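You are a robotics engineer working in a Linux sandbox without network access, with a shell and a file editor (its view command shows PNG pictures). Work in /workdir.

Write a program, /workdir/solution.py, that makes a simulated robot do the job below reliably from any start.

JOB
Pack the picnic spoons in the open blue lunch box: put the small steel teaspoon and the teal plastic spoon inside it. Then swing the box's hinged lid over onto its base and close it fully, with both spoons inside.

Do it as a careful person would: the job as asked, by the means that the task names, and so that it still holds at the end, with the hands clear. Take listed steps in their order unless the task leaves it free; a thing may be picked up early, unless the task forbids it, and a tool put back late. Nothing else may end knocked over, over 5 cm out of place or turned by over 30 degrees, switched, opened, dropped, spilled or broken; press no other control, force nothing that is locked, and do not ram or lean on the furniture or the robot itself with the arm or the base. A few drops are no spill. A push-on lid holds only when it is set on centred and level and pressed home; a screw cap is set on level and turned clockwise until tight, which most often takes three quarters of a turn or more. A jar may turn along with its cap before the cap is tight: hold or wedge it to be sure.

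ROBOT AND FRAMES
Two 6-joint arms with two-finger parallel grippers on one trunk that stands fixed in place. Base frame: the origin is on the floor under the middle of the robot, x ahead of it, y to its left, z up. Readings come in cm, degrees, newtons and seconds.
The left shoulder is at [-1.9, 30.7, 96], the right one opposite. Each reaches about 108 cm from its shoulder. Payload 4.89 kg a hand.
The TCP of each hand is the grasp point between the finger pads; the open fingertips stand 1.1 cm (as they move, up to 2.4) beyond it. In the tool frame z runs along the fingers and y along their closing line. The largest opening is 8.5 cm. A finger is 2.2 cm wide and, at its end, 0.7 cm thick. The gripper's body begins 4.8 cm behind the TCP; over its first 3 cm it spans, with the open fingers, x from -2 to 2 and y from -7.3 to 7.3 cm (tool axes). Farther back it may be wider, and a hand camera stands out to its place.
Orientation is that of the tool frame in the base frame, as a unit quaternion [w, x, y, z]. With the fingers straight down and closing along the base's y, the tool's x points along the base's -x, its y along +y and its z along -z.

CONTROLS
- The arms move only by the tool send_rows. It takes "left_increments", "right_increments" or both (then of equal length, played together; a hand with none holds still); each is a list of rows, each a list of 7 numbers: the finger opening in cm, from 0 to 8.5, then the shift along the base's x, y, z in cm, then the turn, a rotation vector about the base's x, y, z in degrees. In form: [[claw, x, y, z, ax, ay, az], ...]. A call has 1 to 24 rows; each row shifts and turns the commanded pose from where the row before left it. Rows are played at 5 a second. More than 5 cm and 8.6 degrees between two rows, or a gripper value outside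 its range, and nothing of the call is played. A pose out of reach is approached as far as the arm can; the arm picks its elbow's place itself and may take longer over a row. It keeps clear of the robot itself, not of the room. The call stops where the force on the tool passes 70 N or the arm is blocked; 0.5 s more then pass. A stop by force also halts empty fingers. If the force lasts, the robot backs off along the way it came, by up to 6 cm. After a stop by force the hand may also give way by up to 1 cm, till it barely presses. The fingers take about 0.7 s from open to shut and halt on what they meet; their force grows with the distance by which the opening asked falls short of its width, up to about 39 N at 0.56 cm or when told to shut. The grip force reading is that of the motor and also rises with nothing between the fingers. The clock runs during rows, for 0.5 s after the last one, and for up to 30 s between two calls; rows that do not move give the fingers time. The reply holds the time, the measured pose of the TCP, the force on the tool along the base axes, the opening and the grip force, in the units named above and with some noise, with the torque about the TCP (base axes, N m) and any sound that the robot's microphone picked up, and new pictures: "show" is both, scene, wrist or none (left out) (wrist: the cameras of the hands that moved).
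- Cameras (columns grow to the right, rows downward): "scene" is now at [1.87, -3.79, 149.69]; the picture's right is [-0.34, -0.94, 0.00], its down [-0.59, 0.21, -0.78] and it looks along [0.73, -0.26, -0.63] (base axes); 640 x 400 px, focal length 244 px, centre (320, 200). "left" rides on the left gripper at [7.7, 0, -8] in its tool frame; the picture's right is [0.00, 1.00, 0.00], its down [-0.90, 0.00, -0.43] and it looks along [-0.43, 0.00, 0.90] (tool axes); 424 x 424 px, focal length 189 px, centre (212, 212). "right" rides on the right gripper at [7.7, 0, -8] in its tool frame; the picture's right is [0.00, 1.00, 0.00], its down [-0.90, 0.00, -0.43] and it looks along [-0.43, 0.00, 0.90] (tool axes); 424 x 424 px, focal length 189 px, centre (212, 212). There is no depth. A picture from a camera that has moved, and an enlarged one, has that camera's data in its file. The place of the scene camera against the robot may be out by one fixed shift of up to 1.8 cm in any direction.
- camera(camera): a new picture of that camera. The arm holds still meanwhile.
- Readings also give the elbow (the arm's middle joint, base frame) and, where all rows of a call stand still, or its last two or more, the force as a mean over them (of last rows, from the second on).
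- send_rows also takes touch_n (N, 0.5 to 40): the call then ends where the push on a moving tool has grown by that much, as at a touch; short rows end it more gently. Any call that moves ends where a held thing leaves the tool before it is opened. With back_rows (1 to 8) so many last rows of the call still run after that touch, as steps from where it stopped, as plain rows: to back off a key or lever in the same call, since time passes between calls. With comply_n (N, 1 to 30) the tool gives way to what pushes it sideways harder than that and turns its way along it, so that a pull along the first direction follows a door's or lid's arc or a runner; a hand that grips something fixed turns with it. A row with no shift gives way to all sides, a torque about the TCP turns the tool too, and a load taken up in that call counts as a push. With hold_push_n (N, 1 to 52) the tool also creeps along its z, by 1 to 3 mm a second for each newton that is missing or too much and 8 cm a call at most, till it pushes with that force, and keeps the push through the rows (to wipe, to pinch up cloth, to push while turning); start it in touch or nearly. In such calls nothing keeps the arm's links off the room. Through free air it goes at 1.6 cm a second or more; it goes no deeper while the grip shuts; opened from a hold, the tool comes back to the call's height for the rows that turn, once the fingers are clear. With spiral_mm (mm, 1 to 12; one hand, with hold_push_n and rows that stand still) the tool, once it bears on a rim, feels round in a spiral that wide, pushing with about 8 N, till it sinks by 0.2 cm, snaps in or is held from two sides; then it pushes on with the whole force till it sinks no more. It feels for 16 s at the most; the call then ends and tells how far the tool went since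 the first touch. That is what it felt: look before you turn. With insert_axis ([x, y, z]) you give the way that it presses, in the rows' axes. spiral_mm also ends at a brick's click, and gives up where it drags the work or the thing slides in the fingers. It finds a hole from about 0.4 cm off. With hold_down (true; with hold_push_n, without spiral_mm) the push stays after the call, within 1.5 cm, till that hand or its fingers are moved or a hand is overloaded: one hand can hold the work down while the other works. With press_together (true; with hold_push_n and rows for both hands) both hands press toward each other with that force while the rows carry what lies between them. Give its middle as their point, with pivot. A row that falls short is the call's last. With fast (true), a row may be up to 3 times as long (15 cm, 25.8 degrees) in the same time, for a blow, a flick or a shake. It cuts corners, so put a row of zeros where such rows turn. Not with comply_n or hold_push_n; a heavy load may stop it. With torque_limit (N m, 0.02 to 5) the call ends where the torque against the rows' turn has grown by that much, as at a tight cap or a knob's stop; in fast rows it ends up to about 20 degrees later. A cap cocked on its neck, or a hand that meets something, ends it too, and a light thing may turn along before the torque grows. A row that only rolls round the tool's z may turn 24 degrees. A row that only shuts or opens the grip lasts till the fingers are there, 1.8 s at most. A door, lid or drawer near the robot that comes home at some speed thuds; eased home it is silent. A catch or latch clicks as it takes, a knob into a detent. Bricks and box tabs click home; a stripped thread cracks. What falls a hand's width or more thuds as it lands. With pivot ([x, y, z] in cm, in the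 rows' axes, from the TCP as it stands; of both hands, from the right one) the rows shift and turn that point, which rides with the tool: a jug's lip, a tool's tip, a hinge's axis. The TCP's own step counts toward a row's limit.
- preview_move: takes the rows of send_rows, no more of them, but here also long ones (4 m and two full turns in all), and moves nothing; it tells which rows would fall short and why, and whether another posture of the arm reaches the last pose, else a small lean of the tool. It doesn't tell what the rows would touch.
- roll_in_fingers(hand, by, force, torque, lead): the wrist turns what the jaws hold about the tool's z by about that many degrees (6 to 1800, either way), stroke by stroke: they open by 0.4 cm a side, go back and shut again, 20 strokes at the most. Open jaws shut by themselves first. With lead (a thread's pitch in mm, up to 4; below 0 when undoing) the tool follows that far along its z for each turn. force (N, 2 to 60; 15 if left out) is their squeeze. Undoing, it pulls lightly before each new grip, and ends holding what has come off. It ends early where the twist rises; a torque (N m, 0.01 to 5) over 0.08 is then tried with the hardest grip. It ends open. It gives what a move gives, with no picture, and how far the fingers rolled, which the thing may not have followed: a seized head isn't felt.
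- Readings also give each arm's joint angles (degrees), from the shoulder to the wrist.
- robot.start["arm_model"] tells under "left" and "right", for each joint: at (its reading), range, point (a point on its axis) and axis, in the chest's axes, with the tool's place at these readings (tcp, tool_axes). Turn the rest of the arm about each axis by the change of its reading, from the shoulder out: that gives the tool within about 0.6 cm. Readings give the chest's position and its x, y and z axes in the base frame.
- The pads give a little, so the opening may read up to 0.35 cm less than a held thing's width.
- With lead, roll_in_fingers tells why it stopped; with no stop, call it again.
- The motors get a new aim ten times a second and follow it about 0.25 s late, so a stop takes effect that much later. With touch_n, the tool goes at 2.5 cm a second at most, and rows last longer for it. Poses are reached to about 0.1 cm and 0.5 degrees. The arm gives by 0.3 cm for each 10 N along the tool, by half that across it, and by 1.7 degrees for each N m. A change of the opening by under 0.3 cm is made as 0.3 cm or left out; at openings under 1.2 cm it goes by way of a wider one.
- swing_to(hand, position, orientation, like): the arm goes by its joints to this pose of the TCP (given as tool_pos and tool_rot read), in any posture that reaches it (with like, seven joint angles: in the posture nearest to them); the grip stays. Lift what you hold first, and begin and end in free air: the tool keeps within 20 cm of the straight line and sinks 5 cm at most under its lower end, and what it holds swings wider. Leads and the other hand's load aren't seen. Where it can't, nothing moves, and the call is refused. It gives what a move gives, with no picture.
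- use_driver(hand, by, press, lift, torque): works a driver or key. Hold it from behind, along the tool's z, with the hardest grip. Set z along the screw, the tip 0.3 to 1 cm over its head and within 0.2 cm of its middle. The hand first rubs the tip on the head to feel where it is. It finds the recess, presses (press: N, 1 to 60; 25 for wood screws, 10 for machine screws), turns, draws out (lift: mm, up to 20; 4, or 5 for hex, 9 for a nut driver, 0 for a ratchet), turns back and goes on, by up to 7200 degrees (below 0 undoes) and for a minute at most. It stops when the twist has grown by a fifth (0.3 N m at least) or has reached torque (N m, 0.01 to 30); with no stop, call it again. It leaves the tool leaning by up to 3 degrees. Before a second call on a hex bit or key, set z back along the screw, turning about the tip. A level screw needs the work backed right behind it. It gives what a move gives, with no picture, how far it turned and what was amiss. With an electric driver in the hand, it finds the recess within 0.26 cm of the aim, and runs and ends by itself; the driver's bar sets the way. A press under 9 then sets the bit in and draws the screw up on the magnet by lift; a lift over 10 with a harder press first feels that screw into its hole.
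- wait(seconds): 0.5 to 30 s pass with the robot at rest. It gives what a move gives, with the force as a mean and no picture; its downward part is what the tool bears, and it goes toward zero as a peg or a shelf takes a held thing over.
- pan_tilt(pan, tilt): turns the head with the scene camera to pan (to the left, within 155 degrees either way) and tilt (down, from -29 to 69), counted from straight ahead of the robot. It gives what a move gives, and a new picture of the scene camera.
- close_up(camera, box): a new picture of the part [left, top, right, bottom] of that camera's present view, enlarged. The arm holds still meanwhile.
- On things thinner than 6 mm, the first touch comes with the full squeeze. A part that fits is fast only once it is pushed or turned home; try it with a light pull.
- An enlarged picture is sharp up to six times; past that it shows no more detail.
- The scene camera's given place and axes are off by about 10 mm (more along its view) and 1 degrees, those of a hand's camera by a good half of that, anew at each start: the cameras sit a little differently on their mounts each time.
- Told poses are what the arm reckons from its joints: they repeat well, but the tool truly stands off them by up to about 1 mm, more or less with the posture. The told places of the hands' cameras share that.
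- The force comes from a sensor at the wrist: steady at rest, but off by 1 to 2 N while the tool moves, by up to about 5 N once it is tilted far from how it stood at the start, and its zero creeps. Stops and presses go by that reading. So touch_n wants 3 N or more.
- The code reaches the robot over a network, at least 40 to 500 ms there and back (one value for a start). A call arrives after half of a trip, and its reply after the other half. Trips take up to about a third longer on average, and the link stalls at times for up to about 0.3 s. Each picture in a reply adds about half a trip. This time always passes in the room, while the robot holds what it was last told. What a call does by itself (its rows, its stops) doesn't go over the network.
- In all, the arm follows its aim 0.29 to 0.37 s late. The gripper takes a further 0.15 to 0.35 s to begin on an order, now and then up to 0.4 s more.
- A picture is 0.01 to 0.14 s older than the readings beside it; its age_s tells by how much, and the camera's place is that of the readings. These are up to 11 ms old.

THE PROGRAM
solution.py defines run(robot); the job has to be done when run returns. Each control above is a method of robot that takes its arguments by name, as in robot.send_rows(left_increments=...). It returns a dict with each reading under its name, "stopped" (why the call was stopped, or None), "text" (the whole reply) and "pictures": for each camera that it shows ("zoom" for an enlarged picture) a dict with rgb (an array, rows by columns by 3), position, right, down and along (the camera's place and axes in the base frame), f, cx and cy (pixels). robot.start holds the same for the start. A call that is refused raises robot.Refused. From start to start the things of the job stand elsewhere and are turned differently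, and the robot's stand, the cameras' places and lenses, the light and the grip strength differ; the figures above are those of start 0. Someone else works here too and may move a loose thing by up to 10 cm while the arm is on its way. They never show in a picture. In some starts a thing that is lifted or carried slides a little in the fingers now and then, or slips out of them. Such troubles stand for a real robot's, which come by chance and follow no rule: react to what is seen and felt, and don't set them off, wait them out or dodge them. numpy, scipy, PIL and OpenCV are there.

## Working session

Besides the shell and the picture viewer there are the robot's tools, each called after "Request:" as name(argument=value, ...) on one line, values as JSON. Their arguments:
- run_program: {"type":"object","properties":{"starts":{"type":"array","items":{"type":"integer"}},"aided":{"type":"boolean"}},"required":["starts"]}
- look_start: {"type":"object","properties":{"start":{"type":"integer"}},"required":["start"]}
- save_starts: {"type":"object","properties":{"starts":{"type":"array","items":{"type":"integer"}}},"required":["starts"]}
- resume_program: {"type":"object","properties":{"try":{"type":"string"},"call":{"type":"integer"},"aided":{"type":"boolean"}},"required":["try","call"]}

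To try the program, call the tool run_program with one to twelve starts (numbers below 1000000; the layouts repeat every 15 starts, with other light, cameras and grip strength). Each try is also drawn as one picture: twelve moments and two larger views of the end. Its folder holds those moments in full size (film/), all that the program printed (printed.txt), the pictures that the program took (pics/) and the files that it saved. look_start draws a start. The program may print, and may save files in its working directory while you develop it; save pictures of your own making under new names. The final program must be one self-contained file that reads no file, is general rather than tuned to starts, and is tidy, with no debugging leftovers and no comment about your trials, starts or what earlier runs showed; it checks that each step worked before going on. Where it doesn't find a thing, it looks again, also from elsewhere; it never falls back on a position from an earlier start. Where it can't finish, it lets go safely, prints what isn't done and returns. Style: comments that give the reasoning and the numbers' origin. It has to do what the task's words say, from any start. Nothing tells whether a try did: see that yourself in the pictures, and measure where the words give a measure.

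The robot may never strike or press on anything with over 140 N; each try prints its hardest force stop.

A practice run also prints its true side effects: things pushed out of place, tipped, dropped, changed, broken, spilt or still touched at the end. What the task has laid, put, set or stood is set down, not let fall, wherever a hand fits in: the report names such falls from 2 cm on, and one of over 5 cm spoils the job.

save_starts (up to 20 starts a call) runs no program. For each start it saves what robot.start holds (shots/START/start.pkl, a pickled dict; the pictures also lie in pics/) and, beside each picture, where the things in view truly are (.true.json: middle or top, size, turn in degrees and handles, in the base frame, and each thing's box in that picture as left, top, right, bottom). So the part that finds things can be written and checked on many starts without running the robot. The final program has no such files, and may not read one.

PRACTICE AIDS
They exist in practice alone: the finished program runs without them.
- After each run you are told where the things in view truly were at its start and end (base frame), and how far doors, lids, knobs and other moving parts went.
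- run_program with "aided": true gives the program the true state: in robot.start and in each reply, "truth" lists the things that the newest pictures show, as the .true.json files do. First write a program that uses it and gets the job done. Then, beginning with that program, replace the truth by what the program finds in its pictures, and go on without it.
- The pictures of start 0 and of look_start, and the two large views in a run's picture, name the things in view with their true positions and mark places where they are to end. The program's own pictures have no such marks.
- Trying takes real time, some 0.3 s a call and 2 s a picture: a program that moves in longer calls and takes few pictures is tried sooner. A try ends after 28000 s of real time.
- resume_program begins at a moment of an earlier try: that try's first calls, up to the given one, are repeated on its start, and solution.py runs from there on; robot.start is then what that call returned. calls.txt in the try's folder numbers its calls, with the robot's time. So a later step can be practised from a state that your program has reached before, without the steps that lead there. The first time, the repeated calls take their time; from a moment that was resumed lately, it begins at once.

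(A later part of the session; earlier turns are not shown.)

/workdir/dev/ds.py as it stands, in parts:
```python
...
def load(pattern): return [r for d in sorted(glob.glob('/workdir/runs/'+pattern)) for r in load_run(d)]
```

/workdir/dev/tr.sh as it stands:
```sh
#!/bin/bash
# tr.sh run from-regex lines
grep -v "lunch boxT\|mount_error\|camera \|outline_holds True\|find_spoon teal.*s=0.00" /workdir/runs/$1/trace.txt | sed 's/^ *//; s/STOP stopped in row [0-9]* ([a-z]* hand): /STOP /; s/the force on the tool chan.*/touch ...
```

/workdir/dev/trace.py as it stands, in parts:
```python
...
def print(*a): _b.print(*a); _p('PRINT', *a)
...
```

```bash
cd /workdir/dev; cat ds.py t9.py t10.py tp.py t8.py; ls /workdir /workdir/runs /workdir/shots | head -120
```

```text
"""Dataset of hand views with truth, rebuilt from run folders."""
import re, glob, json, os, pickle, numpy as np
from PIL import Image
src=''.join(open(f'/workdir/dev/{p}').read() for p in ('p0_head.py','p1_things.py','p2_vision.py','p3_arm.py','p4_plan.py','p5_job.py'))
import types, sys
S=types.ModuleType('S'); sys.modules['S']=S; exec(compile(src,'S','exec'),S.__dict__)
num=r'-?\d+\.?\d*(?:e-?\d+)?'
def nums(s): return [float(x) for x in re.findall(num,s)]
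def load_run(d):
    if os.path.exists(d+'/views.pkl'):
        out=[]
        with open(d+'/views.pkl','rb') as f:
            while True:
                try: out.append(pickle.load(f))
                except EOFError: break
        for r in out: r['run']=os.path.basename(d)
        return out
    pics=[p for p in sorted(glob.glob(d+'/pics/*.png')) if not os.path.basename(p).startswith('000')]
    L=open(d+'/trace.txt').read().split('\n')
    truth={}; mount={}; gap={'left':8.5,'right':8.5}; out=[]; k=0; step=''; edge=None; cur=None
    for l in L:
        m=re.match(r'\s+#(\d+) (.*)',l)
        if m:
            if cur is not None: cur['truth']=dict(truth); cur=None
            if m[2].startswith('camera'):
                h=m[2].split()[1]; p=pics[k]; k+=1; assert h in p,(p,l)
                j=json.load(open(p[:-3]+'json')); pic={a:np.array(b) if isinstance(b,list) else b for a,b in j.items()}
                pic['rgb']=np.array(Image.open(p).convert('RGB'))
                R=np.array([pic['right'],pic['down'],pic['along']]).T@S.CAMERA_AXES
                last=h
                if h in mount:
                    cur=dict(run=os.path.basename(d),n=int(m[1]),hand=h,pic=pic,shift=R@mount[h],gap=gap[h],R=R,tcp=pic['position']-R@S.CAMERA_AT,step=step,file=p,other=None,held=0.3<gap[h]<1.5)
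                    out.append(cur)
            else:
                h='left' if ' l n' in l else 'right'; gap[h]=float(re.search(r'gap (\S+)',l)[1])
        elif 'mount_error' in l: mount[last]=np.array(nums(l)[:3])
        elif 'find_front_edge' in l and 'None' not in l: edge=nums(l)
        elif 'TRUE' in l:
            name=l.split('TRUE ')[1].split(' [')[0]; truth[name]=nums(l)
        elif l and l[0]!=' ': step=l.split()[0]
    for r in out:
        r.setdefault('truth',dict(truth)); r['edge']=edge
    return out
def view(r):
    v=S.View(r['pic'],r['shift'],r['gap'])
    if r['other'] is not None: v.hide(*r['other'])
    return v
def true_box(r):
    t=r['truth'].get('lunch box') or r['truth'].get('lunch boxT')
    if t is None: return None
    lid=r['truth'].get('lunch box lid')
    return S.Box(np.array([t[0],t[1],91.0]),t[3]-90,lid[3] if lid else 105)
def true_spoon(r,kind):
    t=r['truth'].get('teaspoon' if kind is S.STEEL else 'teal plastic spoon')
    return None if t is None else S.Spoon(kind,np.array(t[:3]),t[3])
def load(pattern): return [r for d in sorted(glob.glob('/workdir/runs/'+pattern)) for r in load_run(d)]
# stage 1: collect true and false candidates for steel on the counter
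from ds import *
from multiprocessing import Pool
D=[];seen=set()
for r in load('00[89]_*')+load('010_*'):
    key=(r['run'],r['hand'],*np.round(r['tcp']/4))
    if r['held'] or r['n']<=10 or key in seen or r['edge'] is None or (r['other'] is None and r['step']=='put_in_box') or r['tcp'][0]<47: continue
    seen.add(key); D.append(r)
E={8:1}
def surf(r):
    e=np.array(r['edge'][:3]); inw=S.unit(np.array(r['edge'][3:6]))
    if r['other'] is None: inw=S.heading({0:2.9,1:7,2:1.8,3:4.9,4:-3.5,5:4.3,6:2.1,7:1.6}[int(r['run'].split('start')[1])])
    if 'start12' in r['run'] or 'start6' in r['run']: e=e+[0.6,0,0]
    return lambda p: ((p-e)@inw>0.8)&((p-e)@inw<46)
def ev(i):
    r=D[i]; v=view(r); box=true_box(r); out=[]; sp=true_spoon(r,S.STEEL)
    if sp is None or box is None: return out
    inside=(np.abs(box.local(sp.middle)[:2])<S.FLOOR_HALF).all()
    dist=np.linalg.norm(sp.middle-v.position)
    if not inside and v.sees(sp.along(np.linspace(-8,8,7))).all() and dist<55:
        rays=sp.along(np.linspace(-6,6,5))[:,None]+np.arange(0.5,22,0.5)[:,None]*S.unit(v.position-sp.middle)
        if (box.distance(rays)>0).all(): out.append(('T',i,sp,dist))
    c=v.at_height(v.centre-[0,70],91.7)
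    f=S.find_spoon(v,S.STEEL,c,26,surf(r),not_at=list(sp.along([-5,0,5])))
    if f.score>0.15: out.append(('F',i,f,np.linalg.norm(f.middle-v.position)))
    return out
if __name__=='__main__':
    S.P[:]=[0.08,0.2,0.7,0.9,0.8,0.45,1]
    S.cv2.setNumThreads(1); print(len(D))
    with Pool(2) as p: R=[x for o in p.map(ev,range(len(D))) for x in o]
    pickle.dump([(t,i,s.middle,s.yaw,d) for t,i,s,d in R],open('cands.pkl','wb')); print(len(R))
from t9 import *
C=pickle.load(open('cands.pkl','rb')); V={i:view(D[i]) for _,i,*_ in C}
def one(P):
    S.P[:]=P; R=[]
    for t,i,m,yaw,d in C:
        f=S.match_spoon(V[i],S.STEEL,m,0.8,0.1,yaw+np.array([-3,0,3]),surf(D[i]),False)
        R.append((t,round(f.score,2),D[i]['run'][4:],D[i]['n'],round(d),np.round(m[:2])))
    near=sorted(x[1] for x in R if x[0]=='T' and x[4]<36); far=sorted(x[1] for x in R if x[0]=='T' and x[4]>=36); F=sorted((x[1] for x in R if x[0]=='F'),reverse=True)
    print(P,'near',near[:4],'far',far[:4],'F',F[:5],flush=True); return R
if __name__=='__main__':
  S.cv2.setNumThreads(1)
  with Pool(2) as p: RR=p.map(one,eval(sys.argv[1]))
  R=RR[0]
  for x in sorted((x for x in R if x[0]=='T'),key=lambda x:x[1])[:6]+sorted((x for x in R if x[0]=='F'),key=lambda x:-x[1])[:8]: print(x)
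import time,json,pickle,sys
exec(''.join(open(f).read() for f in('p0_head.py','p1_things.py','p2_vision.py','p3_arm.py','p4_plan.py')))
np.set_printoptions(precision=0,suppress=True)
E={0:(53.5,2.9),1:(56.7,7),2:(52.7,1.8),3:(57.4,4.9),4:(76,3),5:(58.9,4.3),6:(53.7,2.1),7:(60.4,1.6),8:(53.8,-1.3),9:(58.3,6.5),10:(55.2,-.3),11:(58.7,3.8),12:(72,0),13:(56.6,-1.2),14:(55.6,-3.1)}
def layout(s):
    T={t['name']:t for t in json.load(open(f'../shots/{s}/pics/000_scene.true.json'))['things']}
    lid=T['lunch box lid']; piv=np.array(lid['pivot']); fr=unit((piv-lid['centre'])*[1,1,0])
    o=piv+7*fr; o[2]=91
    room=Room(np.array([E[s][0],0,91]),heading(E[s][1]),91.,Box(o,float(angle_of(fr))),np.array(T['lid']['centre']) if 'lid' in T else None)
    return room,[Spoon(k,np.array(T[n]['centre']),T[n]['yaw']) for k,n in((STEEL,'teaspoon'),(TEAL,'teal plastic spoon'))]
if __name__=='__main__':
  S=pickle.load(open('../shots/0/start.pkl','rb')); 
  class R: start=S
  A=Arms(R); print(A.pose('left'),A.balls('left')[0][-1],S['left_elbow'],A.balls('right')[0][-1],S['right_elbow'])
  for s in range(15):
    room,sp=layout(s); P=Planner(room); t=time.process_time(); out=f'{s}:'
    for x in sp:
        m=P.into_box(x)
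        out+=f' | {m.cost:.0f} {m.grasp.hand[0]} at{m.grasp.at} f{m.grasp.flip} p{m.grasp.pitch} r{m.pick_roll},{m.place_roll}' if m else ' | none'
    h,ps=P.lid_swing(); h2,p=P.lid_press(PARKED)
    print(out,'| lid',h[0],ps[1][3:],'press',h2[0],p[3:],round(time.process_time()-t,1))
from ds import *
import time
D={(r['run'][4:],r['n']):r for r in load('009_start4')}
r=D[('start4',22)]; v=view(r)
class R: start={f'{h}_finger_gap':0 for h in S.HANDS}
J=S.Job(R); J.room=S.Room(np.array([78.6,0,91]),S.heading(-3.5),91.,S.Box(np.array([92.4,-13.6,91.1]),-101.1,107),np.array([101.3,-49.7,111.8])); J.plan=S.Planner(J.room)
J.spoons={S.STEEL:S.Spoon(S.STEEL,np.array([92,4,91.7]),-102,1),S.TEAL:S.Spoon(S.TEAL,np.array([86.9,21.3,91.7]),-6,1)}
for n in (22,19):
  v=view(D[('start4',n)]); J.view_counter=lambda y: v
  for k,sp in J.spoons.items():
    t=time.time(); pl=J.free_places(sp); print(len(pl),J.plan.picks(sp)[:1],J.plan.into_box(sp),time.time()-t)
    m=J.plan.relay(sp,pl); print('  ',m,time.time()-t)
    if m: print('  ',J.plan.into_box(m.place))
/workdir:
dev
pics
runs
shots
solution.py
start0
v

/workdir/runs:
002_start0
003_start0
004_start0
005_start0
007_start17
007_start19
007_start20
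007_start22
007_start25
007_start26
008_start0
009_start1
009_start2
009_start3
009_start4
009_start5
009_start6
009_start7
010_start10
010_start11
010_start12
010_start13
010_start14
010_start4
010_start8
010_start9

/workdir/shots:
0
1
10
11
12
13
14
2
3
4
5
6
7
8
9
```

View /workdir/start0/pics/000_scene.png

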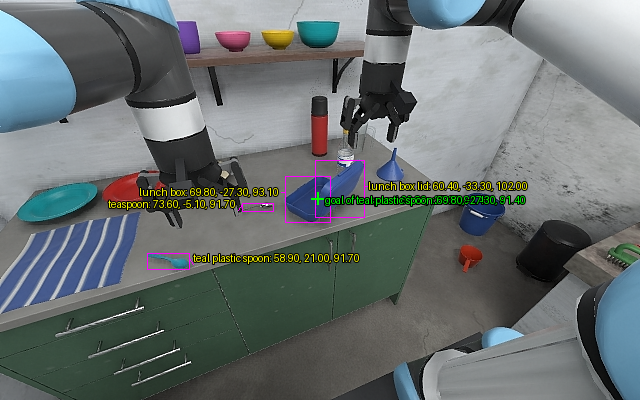

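```bash
cd /workdir/dev; time python3 t10.py "[[0.15,0.2,1.6,1.0,0.8,0.4,0.6],[0.15,0.2,1.4,1.0,0.8,0.4,0.6],[0.15,0.2,1.6,1.0,0.8,0.4,0.0],[0.15,0.2,1.6,1.0,0.8,0.5,0.6]]"
```

```text
[0.15, 0.2, 1.6, 1.0, 0.8, 0.4, 0.6] near [0.62, 0.63, 0.65, 0.66] far [0.54, 0.55, 0.62, 0.66] F [0.5, 0.49, 0.49, 0.47, 0.46]
[0.15, 0.2, 1.4, 1.0, 0.8, 0.4, 0.6] near [0.61, 0.64, 0.67, 0.69] far [0.48, 0.49, 0.54, 0.6] F [0.48, 0.48, 0.47, 0.46, 0.44]
[0.15, 0.2, 1.6, 1.0, 0.8, 0.4, 0.0] near [0.57, 0.6, 0.62, 0.64] far [0.5, 0.52, 0.59, 0.64] F [0.47, 0.43, 0.4, 0.39, 0.39]
[0.15, 0.2, 1.6, 1.0, 0.8, 0.5, 0.6] near [0.58, 0.62, 0.66, 0.66] far [0.5, 0.5, 0.58, 0.62] F [0.52, 0.52, 0.49, 0.48, 0.48]
('T', 0.54, 'start12', 85, 49, array([83., 23.]))
('T', 0.55, 'start7', 42, 52, array([83.,  1.]))
('T', 0.62, 'start7', 15, 53, array([82.,  1.]))
('T', 0.62, 'start10', 125, 27, array([73.,  2.]))
('T', 0.63, 'start12', 53, 33, array([83., 23.]))
('T', 0.65, 'start10', 48, 28, array([73.,  2.]))
('F', 0.5, 'start5', 33, 43, array([ 64., -42.]))
('F', 0.49, 'start10', 86, 34, array([96., -5.]))
('F', 0.49, 'start10', 108, 45, array([98., -5.]))
('F', 0.47, 'start2', 62, 36, array([ 55., -29.]))
('F', 0.46, 'start11', 32, 36, array([58., 22.]))
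('F', 0.45, 'start11', 66, 34, array([59., 11.]))
('F', 0.44, 'start11', 15, 38, array([58., 21.]))
('F', 0.42, 'start3', 29, 39, array([ 70., -46.]))
real	0m38.478s
user	1m7.489s
sys	0m0.722s
```

```bash
cd /workdir/dev; python3 - <<'E'
import json,numpy as np
for s in range(15):
    T={t['name']:t for t in json.load(open(f'../shots/{s}/pics/000_scene.true.json'))['things']}
    f=lambda n:(np.round(T[n].get('centre') or T[n].get('top')).tolist()[:2],round(T[n].get('yaw',0))) if n in T else None
    print(s,'box',f('lunch box'),'tea',f('teaspoon'),'teal',f('teal plastic spoon'),'bottle',f('lid'))
print(list(T))
E
```

```text
0 box ([70.0, -27.0], 123) tea ([74.0, -5.0], -99) teal ([59.0, 21.0], -127) bottle ([83.0, -44.0], -177)
1 box ([66.0, -5.0], -176) tea ([69.0, 22.0], -175) teal ([72.0, 30.0], -179) bottle None
2 box ([81.0, -24.0], -23) tea ([58.0, 6.0], -42) teal ([64.0, 29.0], -168) bottle None
3 box None tea ([73.0, 8.0], 64) teal ([82.0, 23.0], -140) bottle None
4 box ([92.0, -13.0], -11) tea ([92.0, 4.0], -105) teal ([87.0, 21.0], -6) bottle None
5 box ([90.0, -17.0], -35) tea ([78.0, 7.0], -37) teal ([69.0, 22.0], 165) bottle None
6 box ([74.0, -16.0], 165) tea ([59.0, 11.0], -20) teal ([74.0, 14.0], -62) bottle None
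7 box None tea ([82.0, 1.0], 166) teal ([72.0, 22.0], 107) bottle None
8 box ([65.0, -26.0], 142) tea ([70.0, 3.0], -56) teal ([66.0, 14.0], -180) bottle ([79.0, -48.0], 179)
9 box ([76.0, -8.0], 43) tea ([68.0, 11.0], 45) teal ([82.0, 20.0], -67) bottle None
10 box ([73.0, -18.0], -26) tea ([73.0, 2.0], 93) teal ([70.0, 20.0], -3) bottle None
11 box ([74.0, -22.0], -98) tea ([78.0, 20.0], -177) teal ([64.0, 30.0], -76) bottle ([88.0, -36.0], -177)
12 box ([89.0, -18.0], -31) tea ([88.0, 23.0], -58) teal ([81.0, 4.0], -169) bottle None
13 box ([79.0, -10.0], -137) tea ([59.0, 14.0], -93) teal ([66.0, 31.0], -80) bottle ([82.0, -32.0], 179)
14 box ([66.0, -15.0], -65) tea ([70.0, 3.0], -16) teal ([74.0, 16.0], -150) bottle ([79.0, -56.0], 177)
['teaspoon', 'lunch box', 'teal plastic spoon', 'lunch box lid', 'lid']
```

```bash
cd /workdir/dev; ./tr.sh 010_start13 "^pack" 40; echo ------; ./tr.sh 010_start9 "^pack" 50
```

```text
pack t 15.2
search t 15.2
#13 t18.0 r n9 [44.95, -42.01, 125.94] Fz 0.9 gap 0.0  
#14 t19.9 l n6 [57.48, 20.8, 124.33] Fz -0.7 gap 0.0  
find_spoon stee[59.  14.4 91.8] -94 s=0.45
find_spoon teal[66.2 29.7 91.8] -84 s=0.24
#16 t29.8 l n24 [59.22, 20.37, 107.79] Fz -0.3 gap 0.0  
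#17 t31.2 l n3 [59.39, 20.34, 105.68] Fz 0.6 gap 0.0  
find_spoon stee[58.2 14.6 91.8] -82 s=0.29
search t 31.2
#19 t34.4 l n6 [69.22, 18.67, 122.75] Fz -0.3 gap 0.0  
find_spoon stee[59.1 19.8 91.8] -101 s=0.15
find_spoon teal[65.7 30.6 91.8] -80 s=0.85
#21 t43.3 l n21 [45.06, 31.89, 125.93] Fz -0.5 gap 0.0  
#22 t46.1 r n9 [68.11, -27.22, 126.24] Fz 0.2 gap 0.0  
find_spoon stee[ 83.5 -32.   91.8] -55 s=0.15
#24 t50.9 r n9 [44.97, -42.01, 125.97] Fz 0.8 gap 0.0  
#25 t53.4 l n9 [69.09, 31.05, 129.35] Fz -0.2 gap 0.0  
find_spoon stee[59.4 19.4 91.8] -101 s=0.22
#27 t58.0 l n9 [44.97, 32.07, 125.95] Fz -1.0 gap 0.0  
#28 t60.0 r n6 [56.91, -45.93, 124.32] Fz 1.4 gap 0.0  
find_spoon stee[ 93.8 -26.4  91.8] 96 s=0.23
PRINT Trying again: the steel teaspoon was not found.
#30 t65.2 r n12 [78.77, -14.24, 116.44] Fz 0.5 gap 0.0  
find_box box[79.1 -9.7 91.2] 133.4 lid 105 0.98
find_spoon stee[ 66.8 -10.2  92.3] -142 s=0.20
take_stock -> None  0 h=91.14
pack t 65.2
#32 t73.5 r n24 [59.35, 32.08, 105.39] Fz 0.7 gap 0.0  
find_spoon teal[65.8 30.7 91.8] -80 s=0.94
free_places t 73.5
#34 t80.3 r n21 [45.11, -42.07, 125.96] Fz 0.6 gap 0.0  
#35 t82.3 l n6 [57.46, 19.27, 124.4] Fz -0.8 gap 0.0  
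choose_move -> move 10 left at-1.5 f180 p0 r0,0 teal[62.4 -2.3 91.8] -90 s=1.00  0 h=91.14
pick t 82.3
#37 t89.7 l n1 [57.44, 19.31, 124.4] Fz -0.7 gap 3.19  
#38 t95.3 l n24 [64.72, 30.87, 105.94] Fz 0.1 gap 3.19  
#39 t96.6 l n3 [65.64, 32.34, 103.67] Fz 0.0 gap 3.19  
#40 t98.4 l n5 [65.41, 32.14, 95.43] Fz 0.9 gap 3.19  
#41 t100.9 l n13 [65.4, 32.13, 93.39] Fz 1.0 gap 3.19 STOP touch
------
pack t 20.0
search t 20.0
#13 t22.9 l n6 [71.55, 16.65, 129.72] Fz 0.1 gap 0.0  
find_spoon stee[68.4 11.2 92. ] 45 s=0.69
find_spoon teal[81.7 19.4 92. ] -66 s=0.94
#15 t32.5 l n18 [61.69, 8.27, 105.26] Fz -0.2 gap 0.0  
find_spoon stee[68.1 11.4 92. ] 44 s=0.85
choose_move -> move 42 left at-1.5 f180 p0 r16,0.0 None  0 h=91.31
pick t 32.5
#17 t36.6 l n1 [61.71, 8.29, 105.24] Fz -0.1 gap 3.2  
#18 t38.3 l n3 [65.01, 12.45, 103.93] Fz -0.8 gap 3.2  
#19 t40.4 l n5 [66.56, 10.8, 96.25] Fz 0.1 gap 3.2  
#20 t43.5 l n13 [66.58, 10.8, 93.85] Fz 1.2 gap 3.2 STOP touch
#21 t44.8 l n1 [66.56, 10.81, 93.94] Fz 0.0 gap 3.2  
#22 t47.1 l n1 [66.55, 10.8, 94.18] Fz 2.0 gap 0.0 STOP the held thing left the tool; the commanded p 
TRUE teaspoon [68.6, 11.2, 91.7] 53.0 13
#23 t48.9 l n1 [66.53, 10.82, 94.05] Fz 0.4 gap 3.2  
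TRUE teaspoon [69.2, 10.7, 91.7] 56.0 18
#24 t51.2 l n6 [65.11, 12.45, 103.97] Fz -0.1 gap 3.2  
PRINT Trying again: the fingers missed the steel teaspoon.
#25 t54.2 l n9 [67.14, -6.74, 115.02] Fz -0.9 gap 3.2  
find_box box[75.7 -8.  91.1] -46.4 lid 105 0.98
find_spoon stee[67.4 -6.2 92.2] -134 s=0.43
take_stock -> None  0 h=91.31
pack t 54.2
#27 t63.4 l n24 [73.64, 13.03, 114.89] Fz 0.2 gap 3.2  
#28 t68.1 l n18 [79.19, 24.93, 105.8] Fz 0.5 gap 3.2  
find_spoon teal[81.7 19.6 92. ] -67 s=0.94
choose_move -> move 10 left at-1.5 f180 p0 r0,0.0 None  0 h=91.31
pick t 68.1
#30 t72.0 l n3 [81.09, 20.96, 103.73] Fz 0.5 gap 3.2  
#31 t74.1 l n5 [81.1, 20.98, 95.67] Fz 0.3 gap 3.2  
#32 t77.1 l n13 [81.07, 20.99, 93.38] Fz 1.2 gap 3.2 STOP touch
#33 t78.4 l n1 [81.09, 20.99, 93.46] Fz 0.0 gap 3.2  
#34 t80.2 l n1 [81.09, 20.99, 93.46] Fz 0.3 gap 0.84  
TRUE teal [81.7, 19.5, 91.7] -67.0 3
#35 t82.5 l n6 [81.06, 20.99, 99.13] Fz -0.1 gap 0.84  
TRUE teal [81.6, 19.5, 97.3] -68.0 3
put_in_box t 82.5
#36 t87.6 l n14 [78.02, -8.09, 99.12] Fz -0.1 gap 0.84  
TRUE teal [77.0, -9.3, 97.3] -136.0 5
set_down t 87.6
#39 t93.8 l n21 [78.01, -8.15, 93.91] Fz 1.7 gap 0.84 STOP touch
TRUE teal [77.0, -9.4, 92.1] -137.0 5
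TRUE lunch box [75.8, -8.1, 93.2] 43.0 0
#40 t95.1 l n1 [77.99, -8.15, 94.2] Fz -0.2 gap 0.84  
TRUE teal [77.0, -9.4, 92.4] -137.0 5
#41 t96.8 l n1 [77.99, -8.15, 94.21] Fz 0.0 gap 2.16  
TRUE teal [77.1, -9.4, 92.1] -137.0 0
#42 t99.2 l n7 [77.98, -8.16, 100.76] Fz -0.4 gap 2.16  
```

```bash
cd /workdir/dev; grep -n "TRUE teaspoon\|PRINT" ../runs/010_start13/trace.txt | cut -c1-120 | head -40; echo; grep -n "TRUE teaspoon\|PRINT\|choose_move" ../runs/010_start4/trace.txt | cut -c1-140 | head -40; echo;  grep -n "TRUE teaspoon\|PRINT\|choose_move" ../runs/010_start12/trace.txt | cut -c1-140 | head -40
```

```text
2:        TRUE teaspoon [58.9, 14.5, 91.7] -93.0 0
53:PRINT Trying again: the steel teaspoon was not found.
80:PRINT Trying again: the teal spoon slipped out of the fingers.
126:PRINT Trying again: the steel teaspoon was not found.
234:PRINT Trying again: the steel teaspoon was not found.
267:PRINT Trying again: the steel teaspoon was not found.
300:PRINT Trying again: the steel teaspoon was not found.
333:PRINT Trying again: the steel teaspoon was not found.
340:PRINT Stopped: the steel teaspoon could not be got into the box.
342:PRINT Not done: the steel teaspoon is not in the box; the lid is not shut.

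2:        TRUE teaspoon [91.9, 4.1, 91.7] -105.0 0
39:  choose_move -> move 108 left at-1.5 f0 p-10 r12,0 stee[91.4 11.6 91.5] 0 s=1.00  0 h=90.79
48:        TRUE teaspoon [91.9, 4.1, 91.7] -115.0 10
50:        TRUE teaspoon [91.6, 4.1, 91.7] -115.0 18
52:PRINT Trying again: the fingers missed the steel teaspoon.
66:  choose_move -> move 69 left at-1.5 f0 p-30 r0,0.0 None  0 h=90.79
108:PRINT Trying again: no hand can take the steel teaspoon where it lies.
124:PRINT Trying again: no hand can take the steel teaspoon where it lies.
138:  choose_move -> move 104 left at-3.0 f0 p0 r16,0 stee[88.9 14.3 91.6] 30 s=1.00  1 h=90.95
147:        TRUE teaspoon [91.9, 4.0, 91.7] -117.0 9
149:        TRUE teaspoon [92.1, 3.8, 91.7] -117.0 13
151:PRINT Trying again: the fingers missed the steel teaspoon.
166:  choose_move -> move 178 left at-1.5 f0 p-10 r16,-24 stee[93.9  7.1 91.6] 0 s=1.00  1 h=90.95
174:        TRUE teaspoon [92.1, 3.8, 91.7] -118.0 18
177:PRINT Trying again: the fingers missed the steel teaspoon.
192:  choose_move -> move 115 left at-3.0 f0 p0 r16,4 stee[86.4  7.1 91.6] -120 s=1.00  1 h=90.95
200:        TRUE teaspoon [92.2, 3.7, 91.7] -117.0 1
202:        TRUE teaspoon [92.2, 3.7, 91.7] -118.0 5
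204:PRINT Trying again: the fingers missed the steel teaspoon.
211:PRINT Stopped: the steel teaspoon could not be got into the box.
213:PRINT Not done: the steel teaspoon is not in the box; the lid is not shut.

2:        TRUE teaspoon [87.8, 23.4, 91.7] -58.0 0
43:  choose_move -> move 41 left at-1.5 f180 p0 r0,0 stee[81.3 12.8 92.8] -180 s=1.00  0 h=92.07
52:        TRUE teaspoon [87.9, 23.5, 91.7] -56.0 4
54:        TRUE teaspoon [87.9, 23.5, 97.4] -56.0 4
57:        TRUE teaspoon [81.0, 12.7, 94.7] 179.0 4
60:        TRUE teaspoon [81.0, 12.7, 91.7] 179.0 4
62:        TRUE teaspoon [81.0, 12.7, 92.0] 179.0 4
64:        TRUE teaspoon [81.0, 12.7, 91.7] 179.0 0
73:  choose_move -> move 43 right at-1.5 f180 p-20 r0,0.0 None  0 h=90.90
78:        TRUE teaspoon [83.1, 20.9, 91.7] -171.0 13
80:        TRUE teaspoon [83.4, 22.7, 91.7] -164.0 13
85:PRINT Trying again: the fingers missed the steel teaspoon.
96:  choose_move -> move 33 right at0.0 f180 p-10 r0,0.0 None  0 h=90.90
158:PRINT Trying again: the steel teaspoon was not found.
192:PRINT Trying again: the steel teaspoon was not found.
226:PRINT Trying again: the steel teaspoon was not found.
260:PRINT Trying again: the steel teaspoon was not found.
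294:PRINT Trying again: the steel teaspoon was not found.
301:PRINT Stopped: the steel teaspoon could not be got into the box.
303:PRINT Not done: the steel teaspoon is not in the box; the lid is not shut.
```

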